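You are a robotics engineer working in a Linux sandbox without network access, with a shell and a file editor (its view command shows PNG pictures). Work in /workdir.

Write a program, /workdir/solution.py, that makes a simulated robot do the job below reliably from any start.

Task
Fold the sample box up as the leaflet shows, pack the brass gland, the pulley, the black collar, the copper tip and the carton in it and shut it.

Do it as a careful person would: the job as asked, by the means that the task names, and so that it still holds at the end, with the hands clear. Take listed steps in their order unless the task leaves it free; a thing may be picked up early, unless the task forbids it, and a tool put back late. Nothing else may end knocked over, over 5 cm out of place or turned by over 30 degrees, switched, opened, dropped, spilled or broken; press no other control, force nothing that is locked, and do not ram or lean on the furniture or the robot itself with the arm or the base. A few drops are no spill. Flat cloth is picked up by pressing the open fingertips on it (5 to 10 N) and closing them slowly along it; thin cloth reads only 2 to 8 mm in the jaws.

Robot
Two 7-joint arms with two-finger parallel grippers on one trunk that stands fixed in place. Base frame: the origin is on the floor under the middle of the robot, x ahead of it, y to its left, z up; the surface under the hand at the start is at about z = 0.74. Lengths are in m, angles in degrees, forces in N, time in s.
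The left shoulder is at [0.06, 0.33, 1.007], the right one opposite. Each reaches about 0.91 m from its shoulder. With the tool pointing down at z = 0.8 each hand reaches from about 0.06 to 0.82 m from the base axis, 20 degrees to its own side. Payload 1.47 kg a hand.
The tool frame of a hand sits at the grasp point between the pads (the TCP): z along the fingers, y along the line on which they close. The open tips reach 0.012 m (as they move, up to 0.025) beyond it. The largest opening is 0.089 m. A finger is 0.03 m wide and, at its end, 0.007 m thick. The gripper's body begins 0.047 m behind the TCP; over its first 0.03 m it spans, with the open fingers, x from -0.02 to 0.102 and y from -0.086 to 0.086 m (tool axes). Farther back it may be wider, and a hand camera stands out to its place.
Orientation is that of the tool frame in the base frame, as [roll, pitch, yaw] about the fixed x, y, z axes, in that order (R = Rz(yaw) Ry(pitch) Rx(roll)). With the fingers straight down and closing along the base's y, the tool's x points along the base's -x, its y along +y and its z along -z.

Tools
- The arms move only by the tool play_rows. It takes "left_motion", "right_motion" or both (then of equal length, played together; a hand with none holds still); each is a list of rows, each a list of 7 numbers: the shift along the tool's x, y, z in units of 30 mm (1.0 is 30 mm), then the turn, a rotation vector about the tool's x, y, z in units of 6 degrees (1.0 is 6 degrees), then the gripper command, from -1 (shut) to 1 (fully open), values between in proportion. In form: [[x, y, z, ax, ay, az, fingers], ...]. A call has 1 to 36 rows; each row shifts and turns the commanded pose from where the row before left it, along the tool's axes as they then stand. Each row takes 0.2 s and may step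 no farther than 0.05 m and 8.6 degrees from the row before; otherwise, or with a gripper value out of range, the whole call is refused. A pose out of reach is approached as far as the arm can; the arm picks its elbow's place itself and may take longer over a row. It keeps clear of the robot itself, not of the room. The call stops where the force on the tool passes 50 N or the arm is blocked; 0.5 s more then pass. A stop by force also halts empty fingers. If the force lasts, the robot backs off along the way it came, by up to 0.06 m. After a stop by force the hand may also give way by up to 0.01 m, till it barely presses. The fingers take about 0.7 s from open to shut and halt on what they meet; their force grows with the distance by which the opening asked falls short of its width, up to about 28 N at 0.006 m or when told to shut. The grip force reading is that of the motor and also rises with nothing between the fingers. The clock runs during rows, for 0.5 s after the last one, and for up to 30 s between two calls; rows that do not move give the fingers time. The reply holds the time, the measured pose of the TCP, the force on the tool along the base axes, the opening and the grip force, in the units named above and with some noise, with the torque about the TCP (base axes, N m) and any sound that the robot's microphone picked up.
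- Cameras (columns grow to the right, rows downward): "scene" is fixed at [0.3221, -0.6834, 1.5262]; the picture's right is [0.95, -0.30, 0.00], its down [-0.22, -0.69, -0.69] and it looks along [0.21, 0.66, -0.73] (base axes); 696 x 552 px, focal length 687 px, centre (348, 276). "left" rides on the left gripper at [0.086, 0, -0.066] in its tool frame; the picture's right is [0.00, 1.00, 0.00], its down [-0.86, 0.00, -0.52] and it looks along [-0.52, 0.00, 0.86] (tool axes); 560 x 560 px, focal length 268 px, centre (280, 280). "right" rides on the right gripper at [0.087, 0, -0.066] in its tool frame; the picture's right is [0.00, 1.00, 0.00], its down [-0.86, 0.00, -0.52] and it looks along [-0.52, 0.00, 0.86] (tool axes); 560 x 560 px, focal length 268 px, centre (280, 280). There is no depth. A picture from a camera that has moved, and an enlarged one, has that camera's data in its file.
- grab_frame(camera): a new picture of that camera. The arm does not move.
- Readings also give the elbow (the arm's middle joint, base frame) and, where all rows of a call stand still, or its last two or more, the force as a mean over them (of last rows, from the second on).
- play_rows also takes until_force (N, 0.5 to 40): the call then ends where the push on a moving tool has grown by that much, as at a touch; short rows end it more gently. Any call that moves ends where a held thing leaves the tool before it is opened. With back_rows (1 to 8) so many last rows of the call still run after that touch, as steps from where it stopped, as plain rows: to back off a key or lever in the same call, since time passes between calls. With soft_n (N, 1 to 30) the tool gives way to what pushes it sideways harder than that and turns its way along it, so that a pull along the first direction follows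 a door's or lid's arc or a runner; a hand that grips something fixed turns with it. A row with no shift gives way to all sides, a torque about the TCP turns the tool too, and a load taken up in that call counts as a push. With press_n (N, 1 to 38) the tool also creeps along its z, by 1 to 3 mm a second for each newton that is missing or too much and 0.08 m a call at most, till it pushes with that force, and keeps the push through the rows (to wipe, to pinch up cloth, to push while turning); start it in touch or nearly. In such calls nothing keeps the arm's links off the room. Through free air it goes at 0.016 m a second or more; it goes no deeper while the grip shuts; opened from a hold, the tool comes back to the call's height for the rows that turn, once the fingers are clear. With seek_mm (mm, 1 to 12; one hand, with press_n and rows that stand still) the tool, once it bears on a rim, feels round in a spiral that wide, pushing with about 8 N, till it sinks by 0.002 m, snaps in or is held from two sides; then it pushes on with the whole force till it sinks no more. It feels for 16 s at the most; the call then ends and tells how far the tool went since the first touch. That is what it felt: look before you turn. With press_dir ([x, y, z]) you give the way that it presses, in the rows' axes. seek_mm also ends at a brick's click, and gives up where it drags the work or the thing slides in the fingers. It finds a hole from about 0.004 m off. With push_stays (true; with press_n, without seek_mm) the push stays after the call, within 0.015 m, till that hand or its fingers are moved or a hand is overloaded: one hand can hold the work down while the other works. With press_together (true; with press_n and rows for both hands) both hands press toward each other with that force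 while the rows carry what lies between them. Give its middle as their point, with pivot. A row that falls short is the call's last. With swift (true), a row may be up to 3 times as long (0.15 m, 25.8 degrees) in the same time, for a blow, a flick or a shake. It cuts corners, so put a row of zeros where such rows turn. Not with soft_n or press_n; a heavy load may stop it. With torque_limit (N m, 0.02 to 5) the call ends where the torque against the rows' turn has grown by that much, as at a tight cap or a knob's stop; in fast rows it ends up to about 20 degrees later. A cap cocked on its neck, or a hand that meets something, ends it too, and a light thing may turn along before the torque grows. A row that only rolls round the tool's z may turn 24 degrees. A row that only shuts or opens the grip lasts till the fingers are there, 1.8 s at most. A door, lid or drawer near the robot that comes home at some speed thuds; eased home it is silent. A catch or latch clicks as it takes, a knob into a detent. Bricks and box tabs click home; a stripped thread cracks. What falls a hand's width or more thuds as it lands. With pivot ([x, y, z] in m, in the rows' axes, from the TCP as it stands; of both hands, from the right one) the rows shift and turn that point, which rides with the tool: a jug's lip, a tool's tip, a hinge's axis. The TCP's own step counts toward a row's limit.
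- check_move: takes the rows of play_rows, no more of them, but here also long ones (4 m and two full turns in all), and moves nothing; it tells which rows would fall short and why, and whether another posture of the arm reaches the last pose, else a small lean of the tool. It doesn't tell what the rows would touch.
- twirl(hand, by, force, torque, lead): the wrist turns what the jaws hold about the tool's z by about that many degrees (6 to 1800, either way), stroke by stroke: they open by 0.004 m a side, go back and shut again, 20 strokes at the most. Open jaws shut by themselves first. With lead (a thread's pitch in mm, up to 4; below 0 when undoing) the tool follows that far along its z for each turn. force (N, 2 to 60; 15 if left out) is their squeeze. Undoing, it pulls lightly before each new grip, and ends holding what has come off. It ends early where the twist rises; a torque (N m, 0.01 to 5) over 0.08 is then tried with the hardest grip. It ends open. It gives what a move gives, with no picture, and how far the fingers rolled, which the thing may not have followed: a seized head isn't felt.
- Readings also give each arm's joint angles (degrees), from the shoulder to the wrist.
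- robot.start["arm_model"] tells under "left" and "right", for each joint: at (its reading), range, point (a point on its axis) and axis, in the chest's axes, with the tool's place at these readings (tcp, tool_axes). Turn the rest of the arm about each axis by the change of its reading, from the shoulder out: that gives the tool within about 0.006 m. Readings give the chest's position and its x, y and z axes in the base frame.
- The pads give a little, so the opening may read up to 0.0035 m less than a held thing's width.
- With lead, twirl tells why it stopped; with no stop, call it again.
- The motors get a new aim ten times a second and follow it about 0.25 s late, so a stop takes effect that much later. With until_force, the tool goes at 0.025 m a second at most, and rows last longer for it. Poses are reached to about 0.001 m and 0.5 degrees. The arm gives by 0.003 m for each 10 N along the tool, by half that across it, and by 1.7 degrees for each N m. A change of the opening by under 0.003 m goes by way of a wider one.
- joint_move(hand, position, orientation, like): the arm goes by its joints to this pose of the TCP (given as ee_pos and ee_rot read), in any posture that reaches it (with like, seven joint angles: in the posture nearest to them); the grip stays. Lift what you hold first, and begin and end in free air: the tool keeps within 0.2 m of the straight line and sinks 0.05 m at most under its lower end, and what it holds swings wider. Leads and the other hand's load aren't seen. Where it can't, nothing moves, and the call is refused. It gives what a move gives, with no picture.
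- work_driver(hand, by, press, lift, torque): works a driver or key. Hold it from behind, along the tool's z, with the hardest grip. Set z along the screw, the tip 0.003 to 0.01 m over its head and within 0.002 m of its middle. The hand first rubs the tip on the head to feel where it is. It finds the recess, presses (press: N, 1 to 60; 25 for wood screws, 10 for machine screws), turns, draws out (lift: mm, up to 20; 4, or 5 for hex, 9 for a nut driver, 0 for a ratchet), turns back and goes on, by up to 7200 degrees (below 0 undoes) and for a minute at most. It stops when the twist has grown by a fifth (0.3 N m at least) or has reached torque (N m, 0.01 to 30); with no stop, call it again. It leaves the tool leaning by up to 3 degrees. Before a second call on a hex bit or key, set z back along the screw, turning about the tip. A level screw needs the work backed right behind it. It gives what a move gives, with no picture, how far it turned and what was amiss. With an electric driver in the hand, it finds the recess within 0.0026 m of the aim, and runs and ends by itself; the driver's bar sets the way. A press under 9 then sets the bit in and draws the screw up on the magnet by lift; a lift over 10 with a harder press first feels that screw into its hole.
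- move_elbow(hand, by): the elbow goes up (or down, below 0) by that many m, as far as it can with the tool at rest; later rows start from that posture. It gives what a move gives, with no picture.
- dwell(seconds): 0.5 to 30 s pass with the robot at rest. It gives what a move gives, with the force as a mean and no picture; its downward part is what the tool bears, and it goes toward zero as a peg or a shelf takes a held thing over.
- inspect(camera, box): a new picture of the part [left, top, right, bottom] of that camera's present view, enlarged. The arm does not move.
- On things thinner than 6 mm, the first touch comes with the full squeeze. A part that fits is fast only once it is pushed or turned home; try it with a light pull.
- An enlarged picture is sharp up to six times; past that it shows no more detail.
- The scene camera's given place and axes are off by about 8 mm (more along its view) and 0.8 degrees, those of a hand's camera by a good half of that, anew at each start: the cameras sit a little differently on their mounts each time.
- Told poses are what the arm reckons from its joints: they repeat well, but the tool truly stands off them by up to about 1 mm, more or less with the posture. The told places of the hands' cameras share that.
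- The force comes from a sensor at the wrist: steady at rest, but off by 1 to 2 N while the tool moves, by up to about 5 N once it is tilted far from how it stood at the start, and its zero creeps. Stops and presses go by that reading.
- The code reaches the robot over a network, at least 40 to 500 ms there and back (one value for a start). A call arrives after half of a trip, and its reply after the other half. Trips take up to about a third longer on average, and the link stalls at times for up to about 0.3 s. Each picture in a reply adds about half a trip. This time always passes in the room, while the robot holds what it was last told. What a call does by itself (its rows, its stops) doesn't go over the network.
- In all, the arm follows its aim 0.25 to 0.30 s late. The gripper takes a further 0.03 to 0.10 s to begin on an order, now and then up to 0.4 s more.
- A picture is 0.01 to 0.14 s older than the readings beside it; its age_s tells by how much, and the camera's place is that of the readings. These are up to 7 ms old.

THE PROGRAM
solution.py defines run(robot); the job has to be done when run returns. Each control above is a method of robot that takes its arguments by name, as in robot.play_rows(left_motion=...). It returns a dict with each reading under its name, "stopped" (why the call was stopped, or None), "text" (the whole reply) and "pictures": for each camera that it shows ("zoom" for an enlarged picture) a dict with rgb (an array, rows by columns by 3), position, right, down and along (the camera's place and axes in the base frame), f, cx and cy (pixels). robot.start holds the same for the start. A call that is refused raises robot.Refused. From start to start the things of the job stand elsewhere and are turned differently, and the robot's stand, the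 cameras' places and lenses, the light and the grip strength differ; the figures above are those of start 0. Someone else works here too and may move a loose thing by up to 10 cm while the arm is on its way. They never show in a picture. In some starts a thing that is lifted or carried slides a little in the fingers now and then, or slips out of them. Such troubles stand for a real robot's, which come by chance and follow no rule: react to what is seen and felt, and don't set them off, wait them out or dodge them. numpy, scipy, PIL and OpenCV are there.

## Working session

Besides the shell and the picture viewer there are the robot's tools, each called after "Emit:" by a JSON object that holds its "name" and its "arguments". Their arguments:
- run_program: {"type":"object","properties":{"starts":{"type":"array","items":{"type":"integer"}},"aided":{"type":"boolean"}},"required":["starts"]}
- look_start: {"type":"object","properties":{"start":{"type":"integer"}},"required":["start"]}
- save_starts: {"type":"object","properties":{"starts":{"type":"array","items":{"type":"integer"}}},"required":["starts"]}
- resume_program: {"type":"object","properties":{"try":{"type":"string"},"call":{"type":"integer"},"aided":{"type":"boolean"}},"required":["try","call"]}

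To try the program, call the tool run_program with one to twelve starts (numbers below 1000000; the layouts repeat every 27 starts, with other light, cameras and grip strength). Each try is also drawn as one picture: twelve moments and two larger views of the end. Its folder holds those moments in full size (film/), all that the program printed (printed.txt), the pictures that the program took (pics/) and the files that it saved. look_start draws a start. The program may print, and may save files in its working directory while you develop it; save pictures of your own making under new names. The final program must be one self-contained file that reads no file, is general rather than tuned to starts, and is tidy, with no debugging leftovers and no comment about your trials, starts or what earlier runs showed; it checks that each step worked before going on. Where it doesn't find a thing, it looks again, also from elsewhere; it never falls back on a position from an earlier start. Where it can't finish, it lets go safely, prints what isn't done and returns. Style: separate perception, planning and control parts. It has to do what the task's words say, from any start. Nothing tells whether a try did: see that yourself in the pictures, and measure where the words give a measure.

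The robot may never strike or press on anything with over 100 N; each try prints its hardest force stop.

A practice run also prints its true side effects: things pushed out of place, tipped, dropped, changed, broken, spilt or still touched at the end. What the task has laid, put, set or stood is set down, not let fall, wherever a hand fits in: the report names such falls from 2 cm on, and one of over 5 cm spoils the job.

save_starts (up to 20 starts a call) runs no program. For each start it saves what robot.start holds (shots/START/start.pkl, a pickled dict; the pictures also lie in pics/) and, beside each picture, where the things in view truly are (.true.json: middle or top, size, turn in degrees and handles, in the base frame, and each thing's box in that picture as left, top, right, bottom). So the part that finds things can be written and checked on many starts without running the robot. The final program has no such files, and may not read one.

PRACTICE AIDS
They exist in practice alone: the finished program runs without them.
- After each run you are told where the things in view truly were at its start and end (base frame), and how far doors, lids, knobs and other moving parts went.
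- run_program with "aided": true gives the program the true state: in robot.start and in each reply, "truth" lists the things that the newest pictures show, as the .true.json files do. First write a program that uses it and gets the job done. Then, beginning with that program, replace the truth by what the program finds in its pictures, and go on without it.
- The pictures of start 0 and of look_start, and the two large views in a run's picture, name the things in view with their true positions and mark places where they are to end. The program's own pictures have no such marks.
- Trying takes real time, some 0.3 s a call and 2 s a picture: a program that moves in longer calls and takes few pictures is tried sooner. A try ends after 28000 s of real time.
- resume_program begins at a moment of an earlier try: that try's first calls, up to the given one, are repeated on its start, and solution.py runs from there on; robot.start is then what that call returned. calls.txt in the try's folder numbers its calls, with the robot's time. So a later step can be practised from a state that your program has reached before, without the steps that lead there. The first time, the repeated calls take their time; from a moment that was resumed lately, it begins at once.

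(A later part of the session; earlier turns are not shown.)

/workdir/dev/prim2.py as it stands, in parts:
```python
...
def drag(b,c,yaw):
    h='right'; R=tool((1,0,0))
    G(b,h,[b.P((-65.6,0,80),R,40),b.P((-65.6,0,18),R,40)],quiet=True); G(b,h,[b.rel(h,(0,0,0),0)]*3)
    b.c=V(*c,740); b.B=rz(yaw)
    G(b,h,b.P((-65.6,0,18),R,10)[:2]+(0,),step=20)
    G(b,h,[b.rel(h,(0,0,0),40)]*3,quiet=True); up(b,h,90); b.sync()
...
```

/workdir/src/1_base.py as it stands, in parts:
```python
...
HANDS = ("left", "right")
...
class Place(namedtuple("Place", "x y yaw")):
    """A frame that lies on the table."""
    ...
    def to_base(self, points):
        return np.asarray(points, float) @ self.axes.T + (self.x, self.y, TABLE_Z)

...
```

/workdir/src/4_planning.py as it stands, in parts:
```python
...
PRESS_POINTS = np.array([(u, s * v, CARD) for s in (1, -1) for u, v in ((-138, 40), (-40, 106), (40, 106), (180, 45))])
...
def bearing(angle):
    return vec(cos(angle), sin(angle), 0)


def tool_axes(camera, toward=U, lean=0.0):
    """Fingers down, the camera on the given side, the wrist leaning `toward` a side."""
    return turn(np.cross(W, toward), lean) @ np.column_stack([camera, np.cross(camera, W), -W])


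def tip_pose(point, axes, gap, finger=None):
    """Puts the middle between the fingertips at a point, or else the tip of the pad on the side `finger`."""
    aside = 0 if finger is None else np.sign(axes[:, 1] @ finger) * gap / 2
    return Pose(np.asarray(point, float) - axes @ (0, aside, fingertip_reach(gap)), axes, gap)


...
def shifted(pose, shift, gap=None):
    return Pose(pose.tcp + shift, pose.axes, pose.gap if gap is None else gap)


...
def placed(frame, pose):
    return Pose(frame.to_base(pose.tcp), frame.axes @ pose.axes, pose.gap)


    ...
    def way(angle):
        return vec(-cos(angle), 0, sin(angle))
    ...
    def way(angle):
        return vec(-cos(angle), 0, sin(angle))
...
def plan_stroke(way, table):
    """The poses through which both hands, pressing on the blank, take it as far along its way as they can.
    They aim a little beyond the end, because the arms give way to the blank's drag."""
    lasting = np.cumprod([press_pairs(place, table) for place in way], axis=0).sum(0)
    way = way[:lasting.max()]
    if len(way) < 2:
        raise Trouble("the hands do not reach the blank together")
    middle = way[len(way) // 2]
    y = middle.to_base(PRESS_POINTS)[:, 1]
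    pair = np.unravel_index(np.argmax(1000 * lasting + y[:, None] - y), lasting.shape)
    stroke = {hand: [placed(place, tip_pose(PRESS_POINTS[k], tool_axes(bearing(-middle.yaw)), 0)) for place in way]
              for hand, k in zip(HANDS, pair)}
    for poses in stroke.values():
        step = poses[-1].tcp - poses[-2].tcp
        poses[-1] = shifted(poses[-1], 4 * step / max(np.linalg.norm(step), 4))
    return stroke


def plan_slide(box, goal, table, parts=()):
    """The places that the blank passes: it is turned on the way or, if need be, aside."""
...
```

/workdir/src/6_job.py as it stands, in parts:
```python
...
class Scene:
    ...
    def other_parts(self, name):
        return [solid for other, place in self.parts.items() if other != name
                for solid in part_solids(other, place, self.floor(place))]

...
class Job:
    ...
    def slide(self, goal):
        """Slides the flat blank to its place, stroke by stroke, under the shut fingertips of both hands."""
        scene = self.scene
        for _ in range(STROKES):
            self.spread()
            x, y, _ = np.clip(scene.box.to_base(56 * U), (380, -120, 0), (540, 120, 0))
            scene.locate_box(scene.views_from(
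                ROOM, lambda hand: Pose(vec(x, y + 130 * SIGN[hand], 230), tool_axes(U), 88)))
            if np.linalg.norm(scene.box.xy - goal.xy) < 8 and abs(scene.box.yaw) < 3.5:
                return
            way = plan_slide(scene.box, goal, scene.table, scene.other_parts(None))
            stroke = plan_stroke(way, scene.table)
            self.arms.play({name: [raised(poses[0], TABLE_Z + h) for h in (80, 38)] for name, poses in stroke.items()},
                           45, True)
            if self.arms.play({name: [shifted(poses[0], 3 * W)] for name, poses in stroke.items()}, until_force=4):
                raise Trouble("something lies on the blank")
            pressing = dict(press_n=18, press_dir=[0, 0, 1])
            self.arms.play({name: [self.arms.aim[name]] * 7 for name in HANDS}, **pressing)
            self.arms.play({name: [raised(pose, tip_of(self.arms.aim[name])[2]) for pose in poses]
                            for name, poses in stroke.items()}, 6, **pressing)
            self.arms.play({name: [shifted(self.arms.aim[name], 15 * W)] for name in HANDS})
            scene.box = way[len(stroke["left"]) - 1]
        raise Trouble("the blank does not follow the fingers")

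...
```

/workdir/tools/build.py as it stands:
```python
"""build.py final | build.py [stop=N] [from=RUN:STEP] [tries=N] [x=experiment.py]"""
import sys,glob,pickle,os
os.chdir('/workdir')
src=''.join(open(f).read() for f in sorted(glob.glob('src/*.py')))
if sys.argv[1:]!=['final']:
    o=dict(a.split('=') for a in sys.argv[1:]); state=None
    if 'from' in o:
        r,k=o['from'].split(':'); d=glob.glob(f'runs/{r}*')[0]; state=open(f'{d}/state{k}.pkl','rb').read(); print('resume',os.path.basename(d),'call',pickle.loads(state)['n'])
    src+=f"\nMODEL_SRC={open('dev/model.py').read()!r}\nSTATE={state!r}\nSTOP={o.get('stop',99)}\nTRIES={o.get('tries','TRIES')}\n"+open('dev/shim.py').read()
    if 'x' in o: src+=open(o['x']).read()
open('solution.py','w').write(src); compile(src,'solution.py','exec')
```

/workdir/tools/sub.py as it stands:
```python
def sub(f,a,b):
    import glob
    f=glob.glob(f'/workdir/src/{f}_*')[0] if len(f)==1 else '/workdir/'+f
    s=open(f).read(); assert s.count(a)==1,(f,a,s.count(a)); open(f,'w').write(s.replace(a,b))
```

```bash
cd /workdir && cat > /tmp/e.py <<'EOF'
exec(open('/workdir/tools/sub.py').read())
sub('4', '''    """The poses through which both hands, pressing on the blank, take it as far along its way as they can.
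    They aim a little beyond the end, because the arms give way to the blank's drag."""
''', '''    """How far along its way both hands, pressing on the blank, can take it, and their poses for that, row by row.
    They aim a little beyond the end, because the arms give way to the blank's drag."""
''')
sub('4', '''    pair = np.unravel_index(np.argmax(1000 * lasting + y[:, None] - y), lasting.shape)
    stroke = {hand: [placed(place, tip_pose(PRESS_POINTS[k], tool_axes(bearing(-middle.yaw)), 0)) for place in way]
              for hand, k in zip(HANDS, pair)}
    for poses in stroke.values():
        step = poses[-1].tcp - poses[-2].tcp
        poses[-1] = shifted(poses[-1], 4 * step / max(np.linalg.norm(step), 4))
    return stroke
''', '''    points = PRESS_POINTS[list(np.unravel_index(np.argmax(1000 * lasting + y[:, None] - y), lasting.shape))]
    places = way[:1]
    for a, b in itertools.pairwise(way):
        count = int(np.linalg.norm(b.to_base(points) - a.to_base(points), axis=1).max() / 6) + 1
        places += [Place(*key) for key in np.linspace(a, b, count + 1)[1:]]
    stroke = {hand: [placed(place, tip_pose(point, tool_axes(bearing(-middle.yaw)), 0)) for place in places]
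              for hand, point in zip(HANDS, points)}
    for poses in stroke.values():
        step = poses[-1].tcp - poses[-2].tcp
        poses[-1] = shifted(poses[-1], 2 * step / max(np.linalg.norm(step), 2))
    return way[-1], stroke
''')
sub('6', '''            way = plan_slide(scene.box, goal, scene.table, scene.other_parts(None))
            stroke = plan_stroke(way, scene.table)
''', '''            reached, stroke = plan_stroke(plan_slide(scene.box, goal, scene.table, scene.other_parts(None)), scene.table)
''')
sub('6', 'pressing = dict(press_n=18, press_dir=[0, 0, 1])', 'pressing = dict(press_n=7, press_dir=[0, 0, 1])')
sub('6', '''for name, poses in stroke.items()}, 6, **pressing)''', '''for name, poses in stroke.items()}, **pressing)''')
sub('6', 'scene.box = way[len(stroke["left"]) - 1]', 'scene.box = reached')
EOF
python3 /tmp/e.py && awk 'length>120{print FILENAME": "FNR}' src/* ; cat dev/shim.py | head -120
```

```text
src/6_job.py: 247


# ---- dev shim ----
import pickle, os, sys, time, traceback
np.set_printoptions(precision=1,suppress=True,linewidth=220)
_M={}; exec(open('/workdir/dev/model.py').read(),_M) if False else exec(MODEL_SRC,_M)
_log=open('log.txt','w',buffering=1)
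def L(*a): print(*a,file=_log)
_print=print
def print(*a,**k):
    _print(*a,**k)
    if 'file' not in k: _print('PRINT',*a,file=_log)
    if sys.exc_info()[0] and not isinstance(sys.exc_info()[1],Trouble): L(traceback.format_exc())
class Spy:
    def __init__(s,r,n): s.r=r; s.n=n; s.start=r.start; s.Refused=r.Refused; s.T={}; s.job=None; s.ways={}; s.seen={}; s.pressing=False; s.see(r.start); s.shown={}
    def see(s,o):
        if o.get('truth'):
            s.T={k:t for k,t in s.T.items() if k=='sample box'}
            for t in o['truth']:
                s.T[t['name']]=t; n=t['name']
                if n in PARTS or n=='sample box':
                    c=np.array(t['centre'])*1000; old=s.seen.get(n); s.seen[n]=c
                    if old is not None and np.linalg.norm(c-old)>15 and not (s.job and (s.job.arms.carrying==n or n=='sample box' and s.pressing)): L('   MOVED',n,c-old,'tilt',t['tilt'])
    def true_box(s):
        T=s.T; b=T.get('sample box')
        if not b: return None
        yaw=b['yaw']+90
        for n1,n2,k in(('left side','right side',-90),('back wall','front wall',0)):
            if 'sample box '+n1 in T and 'sample box '+n2 in T:
                d=np.array(T['sample box '+n1]['pivot'])-T['sample box '+n2]['pivot']; y=heading(d)+k
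                if abs(wrap(y-yaw))<1.2: yaw=yaw+wrap(y-yaw)/2
        return Place(b['centre'][0]*1000,b['centre'][1]*1000,yaw)
    def state(s):
        tb=s.true_box(); sc=s.job.scene; out=''
        if tb and sc.box:
            sh=lambda n:''.join(w[0] for w in n[11:].split())
            now={sh(n):round(t['now']) for n,t in s.T.items() if 'now' in t}
            out=' '.join(f'{k}={v}' for k,v in now.items() if abs(v-s.shown.get(k,0))>=2); s.shown.update({k:v for k,v in now.items() if abs(v-s.shown.get(k,0))>=2})
            d=sc.box.to_local(tb.to_base(np.zeros(3))); b=s.T['sample box']
            out+=f" box({d[0]:.0f},{d[1]:.0f};{wrap(tb.yaw-sc.box.yaw):.1f}"+(f" tilt{b['tilt']}" if b['tilt'] else '')+')'
        return out
    def joints(s,h,o):
        J=np.array(o[h+'_joint angles']); old=s.shown.get(h,J*0)
        if abs(J[2]-old[2])<30 and not(np.abs(J[[0,2,4,6]]).max()>170 and np.abs(J-old).max()>20): return ''
        s.shown[h]=J; return ' J'+str([round(x) for x in J]).replace(' ','')
    def __getattr__(s,name):
        f=getattr(s.r,name)
        def call(**kw):
            s.n+=1; s.pressing='press_n' in kw or name=='play_rows' and 0<s.job.arms.reply['right_finger_gap']<.02 and s.job.arms.reply['right_gripper_force']>10; o=f(**kw); s.see(o)
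            if name=='play_rows':
                a=s.job.arms; fr=s.job.scene.box if s.job.station else ROOM; hs=[h for h in HANDS if h+'_motion' in kw]
                W_={h:s.ways[h] if h in hs else [a.measured(h)] for h in HANDS}; n=max(map(len,W_.values()))
                cl=min(_M['clearance'](*[W_[h][min(k,len(W_[h])-1)] for h in HANDS]) for k in range(n))
                a.reply=o; parts=[]
                for h in hs:
                    H=Hand(a,h,fr); F=H.force
                    parts.append(f"{h[0].upper()}({','.join('%.0f'%x for x in tip_of(H.pose))})g{H.pose.gap:.1f}"+(f" F({','.join('%.0f'%x for x in F)})" if np.linalg.norm(F)>1.5 else '')+s.joints(h,o))
                extra=[l[:150] for l in o['text'].split('\n') if not re.match(r'(left|right)(_| joints allow)|chest|time_s|stop',l)]
                st=o['stopped'] or ''; st='touch' if 'as much' in st else 'LEFT-TOOL' if 'held thing' in st else st[:90]
                held=''
                if a.carrying in s.T:
                    t=s.T[a.carrying]; P=a.measured(hs[0]); held=f"held{(np.array(t['centre'])*1000-tip_of(P))@P.axes} t{t['tilt']}"
                L(s.n,'%.0fs'%o['time_s'],*parts,st,'P%d'%kw['press_n'] if 'press_n' in kw else '',s.state(),held,*extra,f'!!CLEAR {cl:.0f}' if cl<8 else '')
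            elif name in('move_elbow','joint_move'): L(s.n,'%.0fs'%o['time_s'],name,kw['hand'],o[kw['hand']+'_joint angles'],o['stopped'] or '')
            return o
        return call
def _spy_methods():
    rows=Arms.rows
    def rows2(self,hand,way): self.robot.ways[hand]=way; return rows(self,hand,way)
    Arms.rows=rows2
    lb=Scene.locate_box
    def lb2(self,views,creases=()):
        _last['ag']=[]; ok=False
        try: lb(self,views,creases); ok=True
        finally: L('   FIT',ok,'a',_last['ag'],vec(*self.box),{k:round(v) for k,v in self.folds.items() if k in self.springy},self.arms.robot.state())
    Scene.locate_box=lb2
    sp_=Scene.spot
    def spot2(self,name,views,near=None):
        ok=sp_(self,name,views,near); sp=self.arms.robot; p=self.parts.get(name); f=_last['fit']; t=sp.T.get(name)
        L('   SPOT',name,ok,ok and vec(*p),f'n{f.count} a{f.agreement:.2f}',*( ['err',vec(p.x-t['centre'][0]*1000,p.y-t['centre'][1]*1000,wrap(p.yaw-t['yaw']-30*('gland' in name),PARTS[name].period or .001)),'tilt',t['tilt']] if t and ok else [])); return ok
    Scene.spot=spot2
_last={}
_fo=fit_outline
def fit_outline(*a,**k): _last['fit']=_fo(*a,**k); return _last['fit']
_fp=fit_part
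def fit_part(*a,**k): r=_fp(*a,**k); _last['fit']=r[1]; return r
_sb=sight_box
def sight_box(*a): r=_sb(*a); _last['ag'].append(round(float(r.agreement),2)); return r
_cal=calibrate
def calibrate(views,place,doubt):
    p,f=_cal(views,place,doubt); L('   CAL',vec(*p),f'n{f.count} a{f.agreement:.2f}',np.round(f.values[3:],2).tolist()); return p,f
_spy_methods()
def _dump(job,k):
    sc=job.scene; a=job.arms
    plain=lambda x:{n:tuple(v) for n,v in x.items()}
    st=dict(k=k,n=a.robot.n,aim=plain(a.aim),zero=a.force_zero,eyes={h:vars(e) for h,e in sc.eyes.items()},table=sc.table and tuple(sc.table),box=sc.box and tuple(sc.box),folds=sc.folds,parts=plain(sc.parts),springy=sc.springy,
        stations=job.stations and [(tuple(s.place),tuple(s.lookout),s.area) for s in job.stations],station=job.station and (tuple(job.station.place),tuple(job.station.lookout),job.station.area),
        extra={n:v for n,v in vars(job).items() if n not in('arms','scene','stations','station')})
    pickle.dump(st,open(f'state{k}.pkl','wb'))
def _load(job,st):
    sc=job.scene; a=job.arms
    a.aim={h:Pose(*v) for h,v in st['aim'].items()}; a.force_zero=st['zero']
    for h in HANDS: vars(sc.eyes[h]).update({'grey':st['eyes'][h]['table']+(0.3,0.03,0),**st['eyes'][h]} if st['eyes'][h]['table'] is not None else {})
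    sc.table=st['table'] and Table(*st['table']); sc.box=st['box'] and Place(*st['box']); sc.folds=st['folds']; sc.parts={n:Place(*v) for n,v in st['parts'].items()}; sc.springy=st['springy']
    S=lambda s:Station(Place(*s[0]),Lookout(*s[1]) if type(s[1]) is tuple else s[1],s[2])
    job.stations=st['stations'] and [S(s) for s in st['stations']]; job.station=st['station'] and S(st['station']); vars(job).update(st['extra'])
    if job.stations and type(job.stations[0].lookout) is int:
        k=[s.lookout for s in job.stations].index(job.station.lookout) if job.station else None; old=job.stations
        job.stations=choose_stations(sc.table,old[0].place); job.stations[0]=job.stations[0]._replace(place=old[0].place); job.station=job.station and job.stations[k]
def run(robot):
    st=pickle.loads(STATE) if STATE else None
    if 'left_ee_pos' not in robot.start: robot.start=robot.dwell(seconds=0.5); st['n']+=1
    spy=Spy(robot,st['n'] if st else 0); job=spy.job=Job(spy); k0=0
    if st: _load(job,st); k0=st['k']
    if 'experiment' in globals(): return experiment(job)
    steps=job.steps()
    for k in range(k0,min(len(steps),STOP)):
        _dump(job,k); L(f'## {k} {steps[k][0]} (resume at call {spy.n})')
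        try: ok=job.carry_out(*steps[k])
        except Exception: L(traceback.format_exc()); raise
```

```bash
cd /workdir && cat > /tmp/e.py <<'EOF'
exec(open('/workdir/tools/sub.py').read())
sub('6', '''            reached, stroke = plan_stroke(plan_slide(scene.box, goal, scene.table, scene.other_parts(None)), scene.table)
''', '''            way = plan_slide(scene.box, goal, scene.table, scene.other_parts(None))
            reached, stroke = plan_stroke(way, scene.table)
''')
EOF
python3 /tmp/e.py; awk 'length>120{print FILENAME": "FNR}' src/* ; python3 tools/build.py stop=2
```

```text
(no output)
```

Emit:
{"name": "run_program", "arguments": {"starts": [14,15,16,17], "aided": true}}

```text
start 14: the program ran to its end; ended at 134 s after 78 calls; force stops 0; side effects: none; picture: runs/093_start14/film.png
truly, at the start (base frame, m): sample box middle [0.552, -0.09, 0.741], turned -93.0 degrees; brass gland middle [0.752, 0.133, 0.753], turned -163.0 degrees; sample box inside top [0.554, -0.09, 0.743], turned -93.0 degrees; pulley middle [0.466, 0.223, 0.75], turned 106.0 degrees; black collar middle [0.573, 0.113, 0.749], turned -172.0 degrees; copper tip middle [0.573, -0.375, 0.755], turned 29.0 degrees; carton middle [0.681, -0.414, 0.751], turned 13.0 degrees; sample box left front ear middle [0.463, 0.024, 0.741], turned to -0.0 degrees (shut 90.0, open 0.0); sample box right front ear middle [0.453, -0.194, 0.741], turned to -0.0 degrees (shut 90.0, open 0.0); sample box left side middle [0.557, 0.019, 0.741], turned to 0.0 degrees (shut 90.0, open 0.0); sample box wall top middle [0.435, -0.084, 0.741], turned to -0.0 degrees (shut 90.0, open 0.0); sample box inner wall middle [0.409, -0.083, 0.741], turned to 0.0 degrees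 (shut 90.0, open 0.0); sample box front wall middle [0.46, -0.085, 0.741], turned to -0.0 degrees (shut 90.0, open 0.0); sample box right side middle [0.547, -0.199, 0.741], turned to 0.0 degrees (shut 90.0, open 0.0); sample box left back ear middle [0.648, 0.015, 0.741], turned to 0.0 degrees (shut 90.0, open 0.0); sample box right back ear middle [0.638, -0.203, 0.741], turned to 0.0 degrees (shut 90.0, open 0.0)
truly, at the end (base frame, m): sample box middle [0.565, -0.001, 0.742], turned -90.0 degrees; brass gland middle [0.657, 0.256, 0.753], turned -163.0 degrees; sample box inside top [0.567, -0.001, 0.743], turned -90.0 degrees; pulley middle [0.467, 0.257, 0.75], turned 106.0 degrees; black collar middle [0.566, 0.255, 0.749], turned -171.0 degrees; copper tip middle [0.573, -0.375, 0.755], turned 29.0 degrees; carton middle [0.681, -0.414, 0.751], turned 13.0 degrees; sample box left side middle [0.566, 0.108, 0.741], turned to -0.0 degrees (shut 90.0, open 0.0); sample box right side middle [0.565, -0.111, 0.741], turned to -0.0 degrees (shut 90.0, open 0.0); sample box left back ear middle [0.657, 0.107, 0.742], turned to 0.2 degrees (shut 90.0, open 0.0); sample box right back ear middle [0.656, -0.111, 0.742], turned to 0.2 degrees (shut 90.0, open 0.0); sample box left front ear middle [0.471, 0.108, 0.742], turned to 0.2 degrees (shut 90.0, open 0.0); sample box right front ear middle [0.471, -0.11, 0.742], turned to 0.1 degrees (shut 90.0, open 0.0); sample box right lid wing middle [0.746, -0.101, 0.742], turned to 0.0 degrees (shut 90.0, open 0.0); sample box left lid wing middle [0.747, 0.097, 0.742], turned to 0.0 degrees (shut 90.0, open 0.0); sample box back wall middle [0.657, -0.002, 0.742], turned to -0.0 degrees (shut 90.0, open 0.0)
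truly, parts that move: sample box left front ear turns from 90 (shut) to 0 (open) degrees: -0 at the start, -0 to 0.2 on the way, 0.2 at the end; sample box right front ear turns from 90 (shut) to 0 (open) degrees: -0 at the start, -0 to 0.1 on the way, 0.1 at the end; sample box left side turns from 90 (shut) to 0 (open) degrees: 0 at the start, 0 to 0 on the way, -0 at the end; sample box wall top turns from 90 (shut) to 0 (open) degrees: -0 at the start, -0 to -0 on the way, -0 at the end; sample box inner wall turns from 90 (shut) to 0 (open) degrees: 0 at the start, 0 to 0 on the way, -0 at the end; sample box front wall turns from 90 (shut) to 0 (open) degrees: -0 at the start, -0 to 0.1 on the way, 0.1 at the end; sample box right side turns from 90 (shut) to 0 (open) degrees: 0 at the start, 0 to 0 on the way, -0 at the end; sample box left back ear turns from 90 (shut) to 0 (open) degrees: 0 at the start, 0 to 0.2 on the way, 0.2 at the end
reached 2

start 15: the program ran to its end; ended at 130 s after 73 calls; force stops 0; side effects: none; picture: runs/093_start15/film.png
truly, at the start (base frame, m): sample box middle [0.569, -0.081, 0.741], turned -68.0 degrees; brass gland middle [0.564, 0.169, 0.753], turned 125.0 degrees; sample box inside top [0.571, -0.08, 0.743], turned -68.0 degrees; pulley middle [0.579, 0.268, 0.75], turned -42.0 degrees; black collar middle [0.738, 0.188, 0.749], turned -22.0 degrees; copper tip middle [0.72, -0.325, 0.755], turned 10.0 degrees; carton middle [0.613, -0.263, 0.751], turned -141.0 degrees; sample box inner wall middle [0.436, -0.134, 0.741], turned to 0.0 degrees (shut 90.0, open 0.0); sample box wall top middle [0.46, -0.124, 0.741], turned to -0.0 degrees (shut 90.0, open 0.0); sample box front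 wall middle [0.484, -0.115, 0.741], turned to -0.0 degrees (shut 90.0, open 0.0); sample box right front ear middle [0.522, -0.217, 0.741], turned to -0.0 degrees (shut 90.0, open 0.0); sample box left front ear middle [0.441, -0.015, 0.741], turned to -0.0 degrees (shut 90.0, open 0.0); sample box right side middle [0.61, -0.182, 0.741], turned to 0.0 degrees (shut 90.0, open 0.0); sample box left side middle [0.529, 0.021, 0.741], turned to 0.0 degrees (shut 90.0, open 0.0); sample box left back ear middle [0.613, 0.054, 0.741], turned to 0.0 degrees (shut 90.0, open 0.0); sample box back wall middle [0.654, -0.047, 0.741], turned to -0.0 degrees (shut 90.0, open 0.0)
truly, at the end (base frame, m): sample box middle [0.567, 0.0, 0.742], turned -90.0 degrees; brass gland middle [0.477, 0.255, 0.753], turned 125.0 degrees; sample box inside top [0.568, 0.0, 0.743], turned -90.0 degrees; pulley middle [0.579, 0.268, 0.75], turned -42.0 degrees; black collar middle [0.658, 0.336, 0.749], turned -22.0 degrees; copper tip middle [0.72, -0.325, 0.755], turned 10.0 degrees; carton middle [0.613, -0.263, 0.751], turned -141.0 degrees; sample box left side middle [0.566, 0.109, 0.742], turned to 0.0 degrees (shut 90.0, open 0.0); sample box right side middle [0.567, -0.109, 0.742], turned to -0.0 degrees (shut 90.0, open 0.0); sample box left back ear middle [0.657, 0.109, 0.742], turned to 0.2 degrees (shut 90.0, open 0.0); sample box right back ear middle [0.659, -0.108, 0.742], turned to 0.1 degrees (shut 90.0, open 0.0); sample box left front ear middle [0.471, 0.108, 0.742], turned to 0.2 degrees (shut 90.0, open 0.0); sample box right front ear middle [0.473, -0.11, 0.742], turned to 0.1 degrees (shut 90.0, open 0.0); sample box left lid wing middle [0.747, 0.1, 0.742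], turned to 0.0 degrees (shut 90.0, open 0.0); sample box right lid wing middle [0.748, -0.098, 0.742], turned to 0.0 degrees (shut 90.0, open 0.0); sample box back wall middle [0.658, 0.0, 0.742], turned to -0.0 degrees (shut 90.0, open 0.0)
truly, parts that move: sample box inner wall turns from 90 (shut) to 0 (open) degrees: 0 at the start, 0 to 0 on the way, -0 at the end; sample box wall top turns from 90 (shut) to 0 (open) degrees: -0 at the start, -0 to -0 on the way, -0 at the end; sample box front wall turns from 90 (shut) to 0 (open) degrees: -0 at the start, -0 to 0.1 on the way, 0.1 at the end; sample box right front ear turns from 90 (shut) to 0 (open) degrees: -0 at the start, -0 to 0.1 on the way, 0.1 at the end; sample box left front ear turns from 90 (shut) to 0 (open) degrees: -0 at the start, -0 to 0.2 on the way, 0.2 at the end; sample box right side turns from 90 (shut) to 0 (open) degrees: 0 at the start, 0 to 0 on the way, -0 at the end; sample box left side turns from 90 (shut) to 0 (open) degrees: 0 at the start, -0.1 to 0 on the way, 0 at the end; sample box left back ear turns from 90 (shut) to 0 (open) degrees: 0 at the start, 0 to 0.2 on the way, 0.2 at the end
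reached 2

start 16: the program ran to its end; ended at 141 s after 79 calls; force stops 0; side effects: none; picture: runs/093_start16/film.png
truly, at the start (base frame, m): sample box middle [0.56, 0.078, 0.741], turned -71.0 degrees; brass gland middle [0.459, 0.259, 0.753], turned -168.0 degrees; sample box inside top [0.561, 0.078, 0.743], turned -71.0 degrees; pulley middle [0.364, 0.223, 0.75], turned -44.0 degrees; black collar middle [0.605, 0.258, 0.749], turned 87.0 degrees; copper tip middle [0.393, -0.137, 0.755], turned 131.0 degrees; carton middle [0.495, -0.163, 0.751], turned -142.0 degrees; sample box left side middle [0.523, 0.18, 0.741], turned to 0.0 degrees (shut 90.0, open 0.0); sample box left front ear middle [0.434, 0.149, 0.741], turned to -0.0 degrees (shut 90.0, open 0.0); sample box left back ear middle [0.609, 0.211, 0.741], turned to 0.0 degrees (shut 90.0, open 0.0); sample box right front ear middle [0.507, -0.057, 0.741], turned to -0.0 degrees (shut 90.0, open 0.0); sample box inner wall middle [0.425, 0.03, 0.741], turned to 0.0 degrees (shut 90.0, open 0.0); sample box front wall middle [0.473, 0.047, 0.741], turned to -0.0 degrees (shut 90.0, open 0.0); sample box wall top middle [0.449, 0.038, 0.741], turned to -0.0 degrees (shut 90.0, open 0.0); sample box left lid wing middle [0.697, 0.231, 0.741], turned to 0.0 degrees (shut 90.0, open 0.0); sample box back wall middle [0.646, 0.108, 0.741], turned to -0.0 degrees (shut 90.0, open 0.0)
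truly, at the end (base frame, m): sample box middle [0.465, 0.082, 0.742], turned -88.0 degrees; brass gland middle [0.467, 0.319, 0.753], turned -169.0 degrees; pulley middle [0.365, 0.319, 0.75], turned -44.0 degrees; black collar middle [0.63, 0.315, 0.749], turned 87.0 degrees; copper tip middle [0.393, -0.137, 0.755], turned 131.0 degrees; carton middle [0.495, -0.163, 0.751], turned -142.0 degrees; sample box left side middle [0.462, 0.191, 0.742], turned to -0.0 degrees (shut 90.0, open 0.0); sample box right side middle [0.468, -0.028, 0.742], turned to -0.0 degrees (shut 90.0, open 0.0); sample box left back ear middle [0.553, 0.193, 0.742], turned to 0.2 degrees (shut 90.0, open 0.0); sample box right back ear middle [0.559, -0.025, 0.742], turned to 0.1 degrees (shut 90.0, open 0.0); sample box left front ear middle [0.368, 0.188, 0.742], turned to 0.1 degrees (shut 90.0, open 0.0); sample box right front ear middle [0.374, -0.03, 0.742], turned to 0.1 degrees (shut 90.0, open 0.0); sample box left lid wing middle [0.643, 0.185, 0.742], turned to 0.0 degrees (shut 90.0, open 0.0); sample box right lid wing middle [0.649, -0.012, 0.742], turned to 0.0 degrees (shut 90.0, open 0.0); sample box back wall middle [0.557, 0.084, 0.742], turned to -0.0 degrees (shut 90.0, open 0.0); sample box front wall middle [0.373, 0.079, 0.742], turned to 0.1 degrees (shut 90.0, open 0.0)
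truly, parts that move: sample box left side turns from 90 (shut) to 0 (open) degrees: 0 at the start, 0 to 0 on the way, -0 at the end; sample box left front ear turns from 90 (shut) to 0 (open) degrees: -0 at the start, -0 to 0.1 on the way, 0.1 at the end; sample box left back ear turns from 90 (shut) to 0 (open) degrees: 0 at the start, 0 to 0.2 on the way, 0.2 at the end; sample box right front ear turns from 90 (shut) to 0 (open) degrees: -0 at the start, -0 to 0.1 on the way, 0.1 at the end; sample box inner wall turns from 90 (shut) to 0 (open) degrees: 0 at the start, 0 to 0 on the way, -0 at the end; sample box front wall turns from 90 (shut) to 0 (open) degrees: -0 at the start, -0 to 0.1 on the way, 0.1 at the end; sample box wall top turns from 90 (shut) to 0 (open) degrees: -0 at the start, -0 to 0.1 on the way, 0.1 at the end; sample box left lid wing turns from 90 (shut) to 0 (open) degrees: 0 at the start, 0 to 0 on the way, 0 at the end
reached 2

start 17: the program ran to its end; ended at 349 s after 175 calls; force stops 0; side effects: none; picture: runs/093_start17/film.png
truly, at the start (base frame, m): sample box middle [0.554, 0.112, 0.741], turned 85.0 degrees; brass gland middle [0.532, 0.376, 0.753], turned -179.0 degrees; sample box inside top [0.553, 0.112, 0.743], turned 85.0 degrees; pulley middle [0.519, 0.296, 0.75], turned 164.0 degrees; black collar middle [0.793, 0.331, 0.749], turned -133.0 degrees; copper tip middle [0.527, -0.159, 0.755], turned 169.0 degrees; carton middle [0.646, -0.045, 0.751], turned -166.0 degrees; sample box left side middle [0.544, 0.003, 0.741], turned to -0.0 degrees (shut 90.0, open 0.0); sample box left front ear middle [0.638, -0.005, 0.741], turned to -0.0 degrees (shut 90.0, open 0.0); sample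 box left back ear middle [0.454, 0.012, 0.741], turned to 0.0 degrees (shut 90.0, open 0.0); sample box right back ear middle [0.473, 0.229, 0.741], turned to 0.0 degrees (shut 90.0, open 0.0); sample box right lid wing middle [0.383, 0.227, 0.741], turned to 0.0 degrees (shut 90.0, open 0.0); sample box front wall middle [0.646, 0.104, 0.741], turned to -0.0 degrees (shut 90.0, open 0.0); sample box right side middle [0.564, 0.221, 0.741], turned to -0.0 degrees (shut 90.0, open 0.0); sample box wall top middle [0.671, 0.102, 0.741], turned to 0.0 degrees (shut 90.0, open 0.0); sample box back wall middle [0.463, 0.12, 0.741], turned to -0.0 degrees (shut 90.0, open 0.0)
truly, at the end (base frame, m): sample box middle [0.57, 0.06, 0.742], turned -86.0 degrees; brass gland middle [0.533, 0.473, 0.753], turned -179.0 degrees; sample box inside top [0.572, 0.06, 0.743], turned -86.0 degrees; pulley middle [0.433, 0.442, 0.75], turned 165.0 degrees; black collar middle [0.643, 0.464, 0.749], turned -134.0 degrees; copper tip middle [0.527, -0.159, 0.755], turned 169.0 degrees; carton middle [0.614, 0.553, 0.751], turned -165.0 degrees; sample box right side middle [0.577, -0.049, 0.741], turned to 0.0 degrees (shut 90.0, open 0.0); sample box left side middle [0.563, 0.169, 0.742], turned to -0.0 degrees (shut 90.0, open 0.0); sample box right back ear middle [0.668, -0.043, 0.742], turned to 0.5 degrees (shut 90.0, open 0.0); sample box left back ear middle [0.654, 0.174, 0.742], turned to 0.3 degrees (shut 90.0, open 0.0); sample box right front ear middle [0.483, -0.054, 0.742], turned to 0.1 degrees (shut 90.0, open 0.0); sample box left front ear middle [0.469, 0.163, 0.742], turned to 0.6 degrees (shut 90.0, open 0.0); sample box right lid wing middle [0.757, -0.027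, 0.742], turned to 0.2 degrees (shut 90.0, open 0.0); sample box back wall middle [0.662, 0.066, 0.742], turned to -0.0 degrees (shut 90.0, open 0.0); sample box left lid wing middle [0.745, 0.17, 0.742], turned to 0.2 degrees (shut 90.0, open 0.0)
truly, parts that move: sample box left side turns from 90 (shut) to 0 (open) degrees: -0 at the start, -0.1 to -0 on the way, -0 at the end; sample box left front ear turns from 90 (shut) to 0 (open) degrees: -0 at the start, -0 to 0.6 on the way, 0.6 at the end; sample box left back ear turns from 90 (shut) to 0 (open) degrees: 0 at the start, 0 to 0.4 on the way, 0.3 at the end; sample box right back ear turns from 90 (shut) to 0 (open) degrees: 0 at the start, 0 to 0.5 on the way, 0.5 at the end; sample box right lid wing turns from 90 (shut) to 0 (open) degrees: 0 at the start, 0 to 0.2 on the way, 0.2 at the end; sample box front wall turns from 90 (shut) to 0 (open) degrees: -0 at the start, -0 to -0 on the way, 0 at the end; sample box right side turns from 90 (shut) to 0 (open) degrees: -0 at the start, -0 to 0.2 on the way, 0 at the end; sample box wall top turns from 90 (shut) to 0 (open) degrees: 0 at the start, 0 to 0 on the way, -0 at the end
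make room to fold: the blank does not follow the fingers
reached 2
```

```bash
cd /workdir && sed -n '/^## 1/,$p' runs/093_start17/log.txt | grep -v SPOT | cut -c1-170 | tail -105
```

```text
61 130s L(648,-45,7)g35.9    box(1,3;0.1)  
62 131s L(647,-45,65)g35.9    box(1,3;0.1) held[ 1.1  0.1 -4.4] t0 
63 139s L(622,411,64)g35.9    box(1,3;0.1) held[ 0.8  0.3 -3.6] t0 
64 142s L(614,554,64)g35.9 J[11,41,-42,94,31,58,154]    box(1,3;-0.0) held[ 1.1 -0.3 -4. ] t0 
65 146s L(615,554,7)g35.9 touch   box(1,3;-0.0) held[ 0.8 -0.8 -4.2] t0 
66 147s L(615,554,8)g43.3    box(1,3;-0.0)  
67 148s L(613,554,38)g43.3    box(1,3;-0.0)  
68 150s L(614,554,101)g43.3    box(1,3;-0.0)  
69 152s L(614,555,135)g43.3 R(330,-330,178)g61.9    box(1,3;-0.0)  
70 158s L(500,250,218)g86.1 R(498,-10,216)g84.8 J[-84,-40,99,97,41,79,9]    box(1,3;-0.0)  
   FIT True a [0.73] [553.6 115.1 175. ] {}  box(-1,3;-0.2)
73 161s L(522,224,38)g0.0 R(504,13,38)g0.0    box(-1,3;-0.1)  
74 164s L(523,224,6)g0.0 R(505,13,7)g0.0    box(-1,3;-0.1)  
75 166s L(524,224,3)g0.0 F(-3,1,7) R(505,13,3)g0.0 F(-1,-1,6)  P7  box(-2,3;-0.2)  
76 174s L(659,251,3)g0.0 F(-1,2,5) J[13,40,-6,94,6,46,-31] R(492,122,3)g0.0 F(3,-2,7)  P7  box(-39,-49;-37.2)  
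77 175s L(658,251,14)g0.0 R(488,123,13)g0.0    box(-38,-48;-37.4)  
78 178s L(658,251,136)g0.0 R(489,-130,136)g0.0    box(5,-0;9.3)  
79 180s L(539,250,218)g88.0 R(540,-9,218)g88.4    box(5,-0;9.5)  
   FIT True a [0.77] [596.3 161.8 137.4] {}  box(-1,2;0.4)
82 184s L(433,251,38)g0.0 R(554,57,38)g0.0    box(-1,2;0.3)  
83 186s L(433,250,6)g0.0 R(554,56,6)g0.0    box(-1,2;0.3)  
84 188s L(434,251,3)g0.0 F(-1,1,5) R(555,57,3)g0.0 F(-3,-2,8)  P7  box(-2,1;0.5)  
85 196s L(612,253,2)g0.0 F(-2,1,6) R(454,88,2)g0.0 F(-1,-4,9)  P7  box(-26,52;-52.4)  
86 199s L(654,226,3)g0.0 F(-3,3,7) R(457,112,3)g0.0 F(-1,-3,7)  P7  box(-34,53;-64.4)  
87 200s L(654,225,14)g0.0 R(456,114,13)g0.0    box(-34,53;-65.4)  
88 203s L(653,225,136)g0.0 R(456,-130,134)g0.0    box(42,5;26.2)  
89 205s L(540,237,218)g88.4 R(539,-23,218)g88.0    box(42,5;26.4)  
   FIT True a [0.09, 0.72] [584.3 101.8  72.3] {}  box(-2,-1;-0.2)
92 209s L(495,172,38)g0.0 R(581,-43,38)g0.0    box(-2,-1;-0.0)  
93 211s L(495,172,6)g0.0 R(581,-42,5)g0.0    box(-2,-1;-0.0)  
94 214s L(495,172,3)g0.0 F(-3,1,6) R(581,-42,3)g0.0 F(-1,-0,7)  P7  box(-2,-1;0.4)  
95 221s L(605,166,3)g0.0 F(-2,2,7) R(427,21,3)g0.0 F(-0,-4,9)  P7  box(-33,-17;-49.3)  
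96 222s L(605,166,14)g0.0 R(426,22,14)g0.0    box(-34,-16;-49.5)  
97 225s L(606,165,136)g0.0 R(426,-131,136)g0.0    box(25,5;22.8)  
98 226s L(540,190,218)g87.6 R(540,-70,219)g87.6    box(25,5;22.8)  
   FIT True a [0.11, 0.74] [588.3  68.2  22.7] {}  box(-1,-3;0.0)
101 231s L(584,182,39)g0.0 R(592,-45,38)g0.0    box(-1,-3;0.0)  
102 233s L(584,181,6)g0.0 R(593,-45,6)g0.0    box(-1,-3;0.0)  
103 235s L(585,181,3)g0.0 F(-2,1,6) R(594,-45,3)g0.0 F(-2,-2,8)  P7  box(0,-4;0.0)  
104 238s L(605,166,3)g0.0 F(-3,3,8) R(526,-47,3)g0.0 F(4,-0,7)  P7  box(-15,-7;-15.4)  
105 239s L(604,165,12)g0.0 R(522,-46,12)g0.0    box(-15,-7;-15.4)  
106 242s L(605,165,135)g0.0 R(522,-130,133)g0.0    box(13,-4;7.3)  
107 243s L(539,191,217)g88.0 R(540,-70,217)g87.6    box(13,-4;7.3)  
   FIT True a [0.78] [576.6  58.3   7.2] {}  box(0,-2;0.1)
110 246s L(524,158,38)g0.0 R(551,-52,38)g0.0    box(0,-2;0.1)  
111 248s L(524,158,6)g0.0 R(550,-53,6)g0.0    box(0,-2;0.1)  
112 250s L(524,158,3)g0.0 F(-2,1,7) R(551,-52,2)g0.0 F(-1,-1,6)  P7  box(0,-2;0.1)  
113 252s L(525,165,3)g0.0 F(-2,-1,7) R(526,-46,3)g0.0 F(4,-0,7)  P7  box(-4,2;-2.5)  
114 253s L(524,167,13)g0.0 R(522,-45,13)g0.0    box(-5,2;-3.0)  
115 256s L(524,167,135)g0.0 R(522,-130,134)g0.0    box(7,0;4.2)  
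116 257s L(540,189,218)g87.6 R(540,-70,217)g87.6    box(7,0;4.2)  
   FIT True a [0.7, 0.7] [571.   62.5   4.4] {}  box(-0,-2;-0.2)
119 261s L(523,165,37)g0.0 R(540,-46,38)g0.0    box(-0,-2;-0.2)  
120 263s L(523,165,6)g0.0 R(540,-46,6)g0.0    box(-0,-2;-0.2)  
121 265s L(523,165,2)g0.0 F(-3,1,6) R(540,-46,3)g0.0 F(-1,-1,7)  P7  box(1,-3;0.3)  
122 267s L(525,164,3)g0.0 F(-4,-0,8) R(526,-46,3)g0.0 F(4,-1,7)  P7  box(1,-3;-0.3)  
123 268s L(524,167,14)g0.0 R(522,-46,13)g0.0    box(1,-3;-0.3)  
124 270s L(524,166,135)g0.0 R(522,-130,134)g0.0    box(8,0;4.1)  
125 271s L(540,190,218)g87.6 R(539,-70,218)g88.0    box(8,0;4.1)  
   FIT True a [0.71, 0.71] [571.2  62.1   4. ] {}  box(1,-2;0.1)
128 275s L(524,165,38)g0.0 R(539,-47,38)g0.0    box(1,-2;0.1)  
129 277s L(524,165,6)g0.0 R(539,-47,6)g0.0    box(1,-2;0.1)  
130 279s L(524,165,3)g0.0 F(-3,1,6) R(539,-47,3)g0.0 F(-2,-1,7)  P7  box(1,-2;0.0)  
131 281s L(525,165,3)g0.0 F(-0,-1,4) R(526,-47,3)g0.0 F(4,-0,6)  P7  box(-0,-2;0.0)  
132 282s L(523,167,14)g0.0 R(522,-46,13)g0.0    box(-1,-2;-0.0)  
133 284s L(524,166,134)g0.0 R(522,-130,134)g0.0    box(6,0;4.0)  
134 285s L(540,190,218)g87.6 R(540,-70,218)g87.6    box(6,0;4.0)  
   FIT True a [0.73] [569.7  62.4   3.8] {}  box(0,-2;0.2)
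137 288s L(522,165,38)g0.0 R(537,-46,38)g0.0    box(0,-2;0.2)  
138 290s L(523,166,6)g0.0 R(538,-47,6)g0.0    box(0,-2;0.2)  
139 292s L(523,166,3)g0.0 F(-3,1,8) R(538,-46,3)g0.0 F(-1,-1,7)  P7  box(1,-3;0.3)  
140 294s L(525,165,2)g0.0 F(-3,0,7) R(526,-47,3)g0.0 F(4,-1,7)  P7  box(1,-3;-0.2)  
141 295s L(524,166,14)g0.0 R(523,-46,13)g0.0    box(0,-2;-0.2)  
PRINT make room to fold: the blank does not follow the fingers
142 297s L(524,166,150)g0.0    box(6,0;3.6)  
143 298s R(522,-47,149)g0.0    box(6,0;3.6)  
144 300s L(524,166,150)g0.0 R(522,-130,149)g0.0    box(6,0;3.6)  
145 302s R(521,-300,320)g60.5    box(6,0;3.6)  
146 304s move_elbow right [-40.7, -4.6, 42.5, 102.0, 3.2, 81.3, 1.3] 
147 306s joint_move right [-8.6, -3.4, 11.9, 102.2, 0.7, 81.1, 3.2] 
148 308s L(524,166,150)g0.0 R(521,-300,319)g60.5 J[-9,-3,12,102,1,81,3]    box(6,0;3.6)  
149 310s L(540,190,218)g88.0 R(540,-69,218)g88.4    box(6,0;3.6)  
   FIT True a [0.73] [569.7  62.5   3.5] {}  box(0,-3;0.0)
152 313s L(523,166,38)g0.0 R(536,-46,38)g0.0    box(0,-3;0.0)  
153 315s L(523,166,6)g0.0 R(536,-46,6)g0.0    box(0,-3;0.0)  
154 317s L(523,166,3)g0.0 F(-3,1,7) R(537,-46,3)g0.0 F(-2,-1,7)  P7  box(1,-3;0.0)  
155 319s L(524,166,3)g0.0 F(-2,1,6) R(526,-45,3)g0.0 F(3,0,6)  P7  box(1,-3;0.0)  
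156 320s L(524,166,15)g0.0 R(522,-46,13)g0.0    box(0,-3;0.0)  
157 322s L(524,166,135)g0.0 R(521,-130,133)g0.0    box(6,0;3.6)  
158 323s L(540,190,218)g87.6 R(540,-70,217)g87.6    box(6,0;3.6)  
   FIT True a [0.72, 0.72] [570.   62.6   3.5] {}  box(-0,-3;0.0)
161 327s L(524,166,39)g0.0 R(536,-46,38)g0.0    box(-0,-3;0.0)  
162 329s L(523,166,6)g0.0 R(537,-45,7)g0.0    box(-0,-3;0.0)  
163 331s L(524,166,2)g0.0 F(-3,1,6) R(537,-45,3)g0.0 F(-2,-2,7)  P7  box(1,-3;0.0)  
164 332s L(525,165,3)g0.0 F(-0,-0,5) R(527,-45,3)g0.0 F(4,-0,6)  P7  box(1,-3;0.0)  
165 333s L(523,166,14)g0.0 R(522,-46,13)g0.0    box(-0,-3;-0.1)  
166 335s L(524,166,134)g0.0 R(522,-130,133)g0.0    box(6,0;3.5)  
167 337s L(539,190,217)g88.0 R(540,-70,217)g88.0    box(6,0;3.5)  
   FIT True a [0.72, 0.72] [569.7  62.7   3.5] {}  box(0,-3;0.0)
170 342s L(593,179,128)g88.0 R(607,-50,127)g88.0    box(0,-3;0.0)  
173 348s L(590,214,128)g88.0 J[-16,22,32,107,-14,55,-64] R(609,-85,127)g88.0    box(0,-3;0.2)  
   FIT True a [0.68, 0.67] [570.7  62.1   3.5] {}  box(-1,-2;0.2)
   CAL [570.3  61.6   3.4] n724 a0.81 [1.77, 3.76, -2.15, -0.12, -0.24, 0.27, 2.05, -3.82, 10.89, 0.01, -0.59, 0.06]
## 2 end (resume at call 175)
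PRINT reached 2
```

```bash
cd /workdir && grep -h -i "force" runs/090_start1*/log.txt | cut -c1-260 | head; echo; cat dev/exp*.py | tail -40; ls dev; grep -c . runs/092_start15/log.txt; grep -i "force" runs/092_start15/log.txt | cut -c1-220 | head -20; ls runs/092_start15
```

```text
69 121s L(524,61,3)g0.0 R(600,-157,3)g0.0 stopped in row 12 (right hand): the force on the tool passed its limit at 50 N (the readin P18  box(10,39;1.3)  
PRINT make room to fold: stopped in row 12 (right hand): the force on the tool passed its limit at 50 N (the readings are from after the stop); the commanded pose is now the measured one
47 91s L(585,59,3)g0.0 R(557,-163,3)g0.0 stopped in row 11 (left hand): the force on the tool passed its limit at 50 N (the reading P18  box(14,26;-8.8)  
PRINT make room to fold: stopped in row 11 (left hand): the force on the tool passed its limit at 50 N (the readings are from after the stop); the commanded pose is now the measured one
82 175s L(526,224,3)g0.0 R(588,8,3)g0.0 stopped in row 3 (left hand): the force on the tool passed its limit at 50 N (the readings P18  box(-7,1;0.7)  
PRINT make room to fold: stopped in row 3 (left hand): the force on the tool passed its limit at 50 N (the readings are from after the stop); the commanded pose is now the measured one


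def experiment(job):
    resync(job,447)
    a=job.arms; r=a.robot; left,right=job.hands()
    def J(t): L(t,*[(a.reply[h+'_joint angles'],a.reply[h+'_elbow']) for h in HANDS],a.reply['time_s'])
    right.rise(135)
    job.spread(); J('spread')
    for h in HANDS: a.unwind(h); J('unwound')
    for _ in range(2):
        a.travel(ROOM,**{h:[rest_pose(h)] for h in HANDS}); J('rest')
        a.travel(job.scene.box,**{h:[watch_pose(h,0)] for h in HANDS}); J('watch')
        a.travel(job.scene.box,**{h:[watch_pose(h,150)] for h in HANDS}); J('watch far')
blank.png
c1.py
e1.py
e10.py
e11.py
e12.py
e13.py
e14.py
e15.py
e16.py
e17.py
e18.py
e2.py
e3.py
e4.py
e5.py
e6.py
e7.py
e8.py
e9.py
exp.py
lib0.py
model.py
prim.py
prim2.py
shim.py
x1.py
x2.py
x3.py
x4.py
x5.py
x6.py
x7.py
x8.py
254
63 136s L(606,49,3)g0.0 R(612,-175,3)g0.0 F(0,0,2) stopped in row 9 (left hand): the force on the tool passed its limit at 50 N (the readings P18  box(44,2;0.2)  
STOP 18 stopped in row 9 (left hand): the force on the tool passed its limit at 50 N (the readings are from after the stop); the commanded pose is now the measured one ['stops so far: 1, the hardest at 50 N']
71 149s L(623,-2,3)g0.0 F(0,1,2) R(628,-224,3)g0.0 stopped in row 15 (right hand): the force on the tool passed its limit at 50 N (the readin P18  box(47,-48;-0.1)  
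STOP 18 stopped in row 15 (right hand): the force on the tool passed its limit at 50 N (the readings are from after the stop); the commanded pose is now the measured one ['stops so far: 2, the hardest at 50 N']
87 185s L(625,52,3)g0.0 F(-0,0,2) R(631,-171,3)g0.0 stopped in row 13 (left hand): the force on the tool passed its limit at 50 N (the reading P18  box(63,-3;-1.3)  
STOP 18 stopped in row 13 (left hand): the force on the tool passed its limit at 50 N (the readings are from after the stop); the commanded pose is now the measured one ['stops so far: 3, the hardest at 50 N']
111 245s L(603,-3,3)g0.0 R(606,-228,3)g0.0 F(-0,-0,2) stopped in row 7 (right hand): the force on the tool passed its limit at 50 N (the reading P18  box(21,-45;-3.3)  
STOP 18 stopped in row 7 (right hand): the force on the tool passed its limit at 50 N (the readings are from after the stop); the commanded pose is now the measured one ['stops so far: 4, the hardest at 50 N']
123 267s L(576,22,3)g0.0 R(582,-203,3)g0.0 stopped in row 2 (right hand): the force on the tool passed its limit at 50 N (the reading P8  box(7,-13;-3.8)  
STOP 8 stopped in row 2 (right hand): the force on the tool passed its limit at 50 N (the readings are from after the stop); the commanded pose is now the measured one ['stops so far: 5, the hardest at 50 N']
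131 283s L(589,6,3)g0.0 R(594,-218,3)g0.0 stopped in row 5 (right hand): the force on the tool passed its limit at 50 N (the reading P18  box(12,-32;-3.8)  
STOP 18 stopped in row 5 (right hand): the force on the tool passed its limit at 50 N (the readings are from after the stop); the commanded pose is now the measured one ['stops so far: 6, the hardest at 50 N']
147 319s L(643,42,3)g0.0 F(-1,1,2) R(646,-181,3)g0.0 F(-1,-1,2) stopped in row 17 (right hand): the force on the tool passed its limit at 50 N (the readin P18  box(73,-18;-4.6)  
STOP 18 stopped in row 17 (right hand): the force on the tool passed its limit at 50 N (the readings are from after the stop); the commanded pose is now the measured one ['stops so far: 7, the hardest at 50 N']
155 331s L(577,12,3)g0.0 R(581,-213,3)g0.0 F(-1,-0,2) stopped in row 6 (right hand): the force on the tool passed its limit at 50 N (the reading P18  box(8,-26;-5.3)  
STOP 18 stopped in row 6 (right hand): the force on the tool passed its limit at 50 N (the readings are from after the stop); the commanded pose is now the measured one ['stops so far: 8, the hardest at 50 N']
171 369s L(652,27,3)g0.0 R(656,-194,3)g0.0 F(-0,-0,2) stopped in row 20 (right hand): the force on the tool passed its limit at 50 N (the readin P18  box(75,-34;-6.6)  
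STOP 18 stopped in row 20 (right hand): the force on the tool passed its limit at 50 N (the readings are from after the stop); the commanded pose is now the measured one ['stops so far: 9, the hardest at 50 N']
179 383s L(579,10,3)g0.0 R(583,-215,3)g0.0 stopped in row 7 (right hand): the force on the tool passed its limit at 50 N (the reading P18  box(9,-28;-6.8)  
STOP 18 stopped in row 7 (right hand): the force on the tool passed its limit at 50 N (the readings are from after the stop); the commanded pose is now the measured one ['stops so far: 10, the hardest at 50 N']
calls.txt
film
film.png
log.txt
printed.txt
solution.py
```

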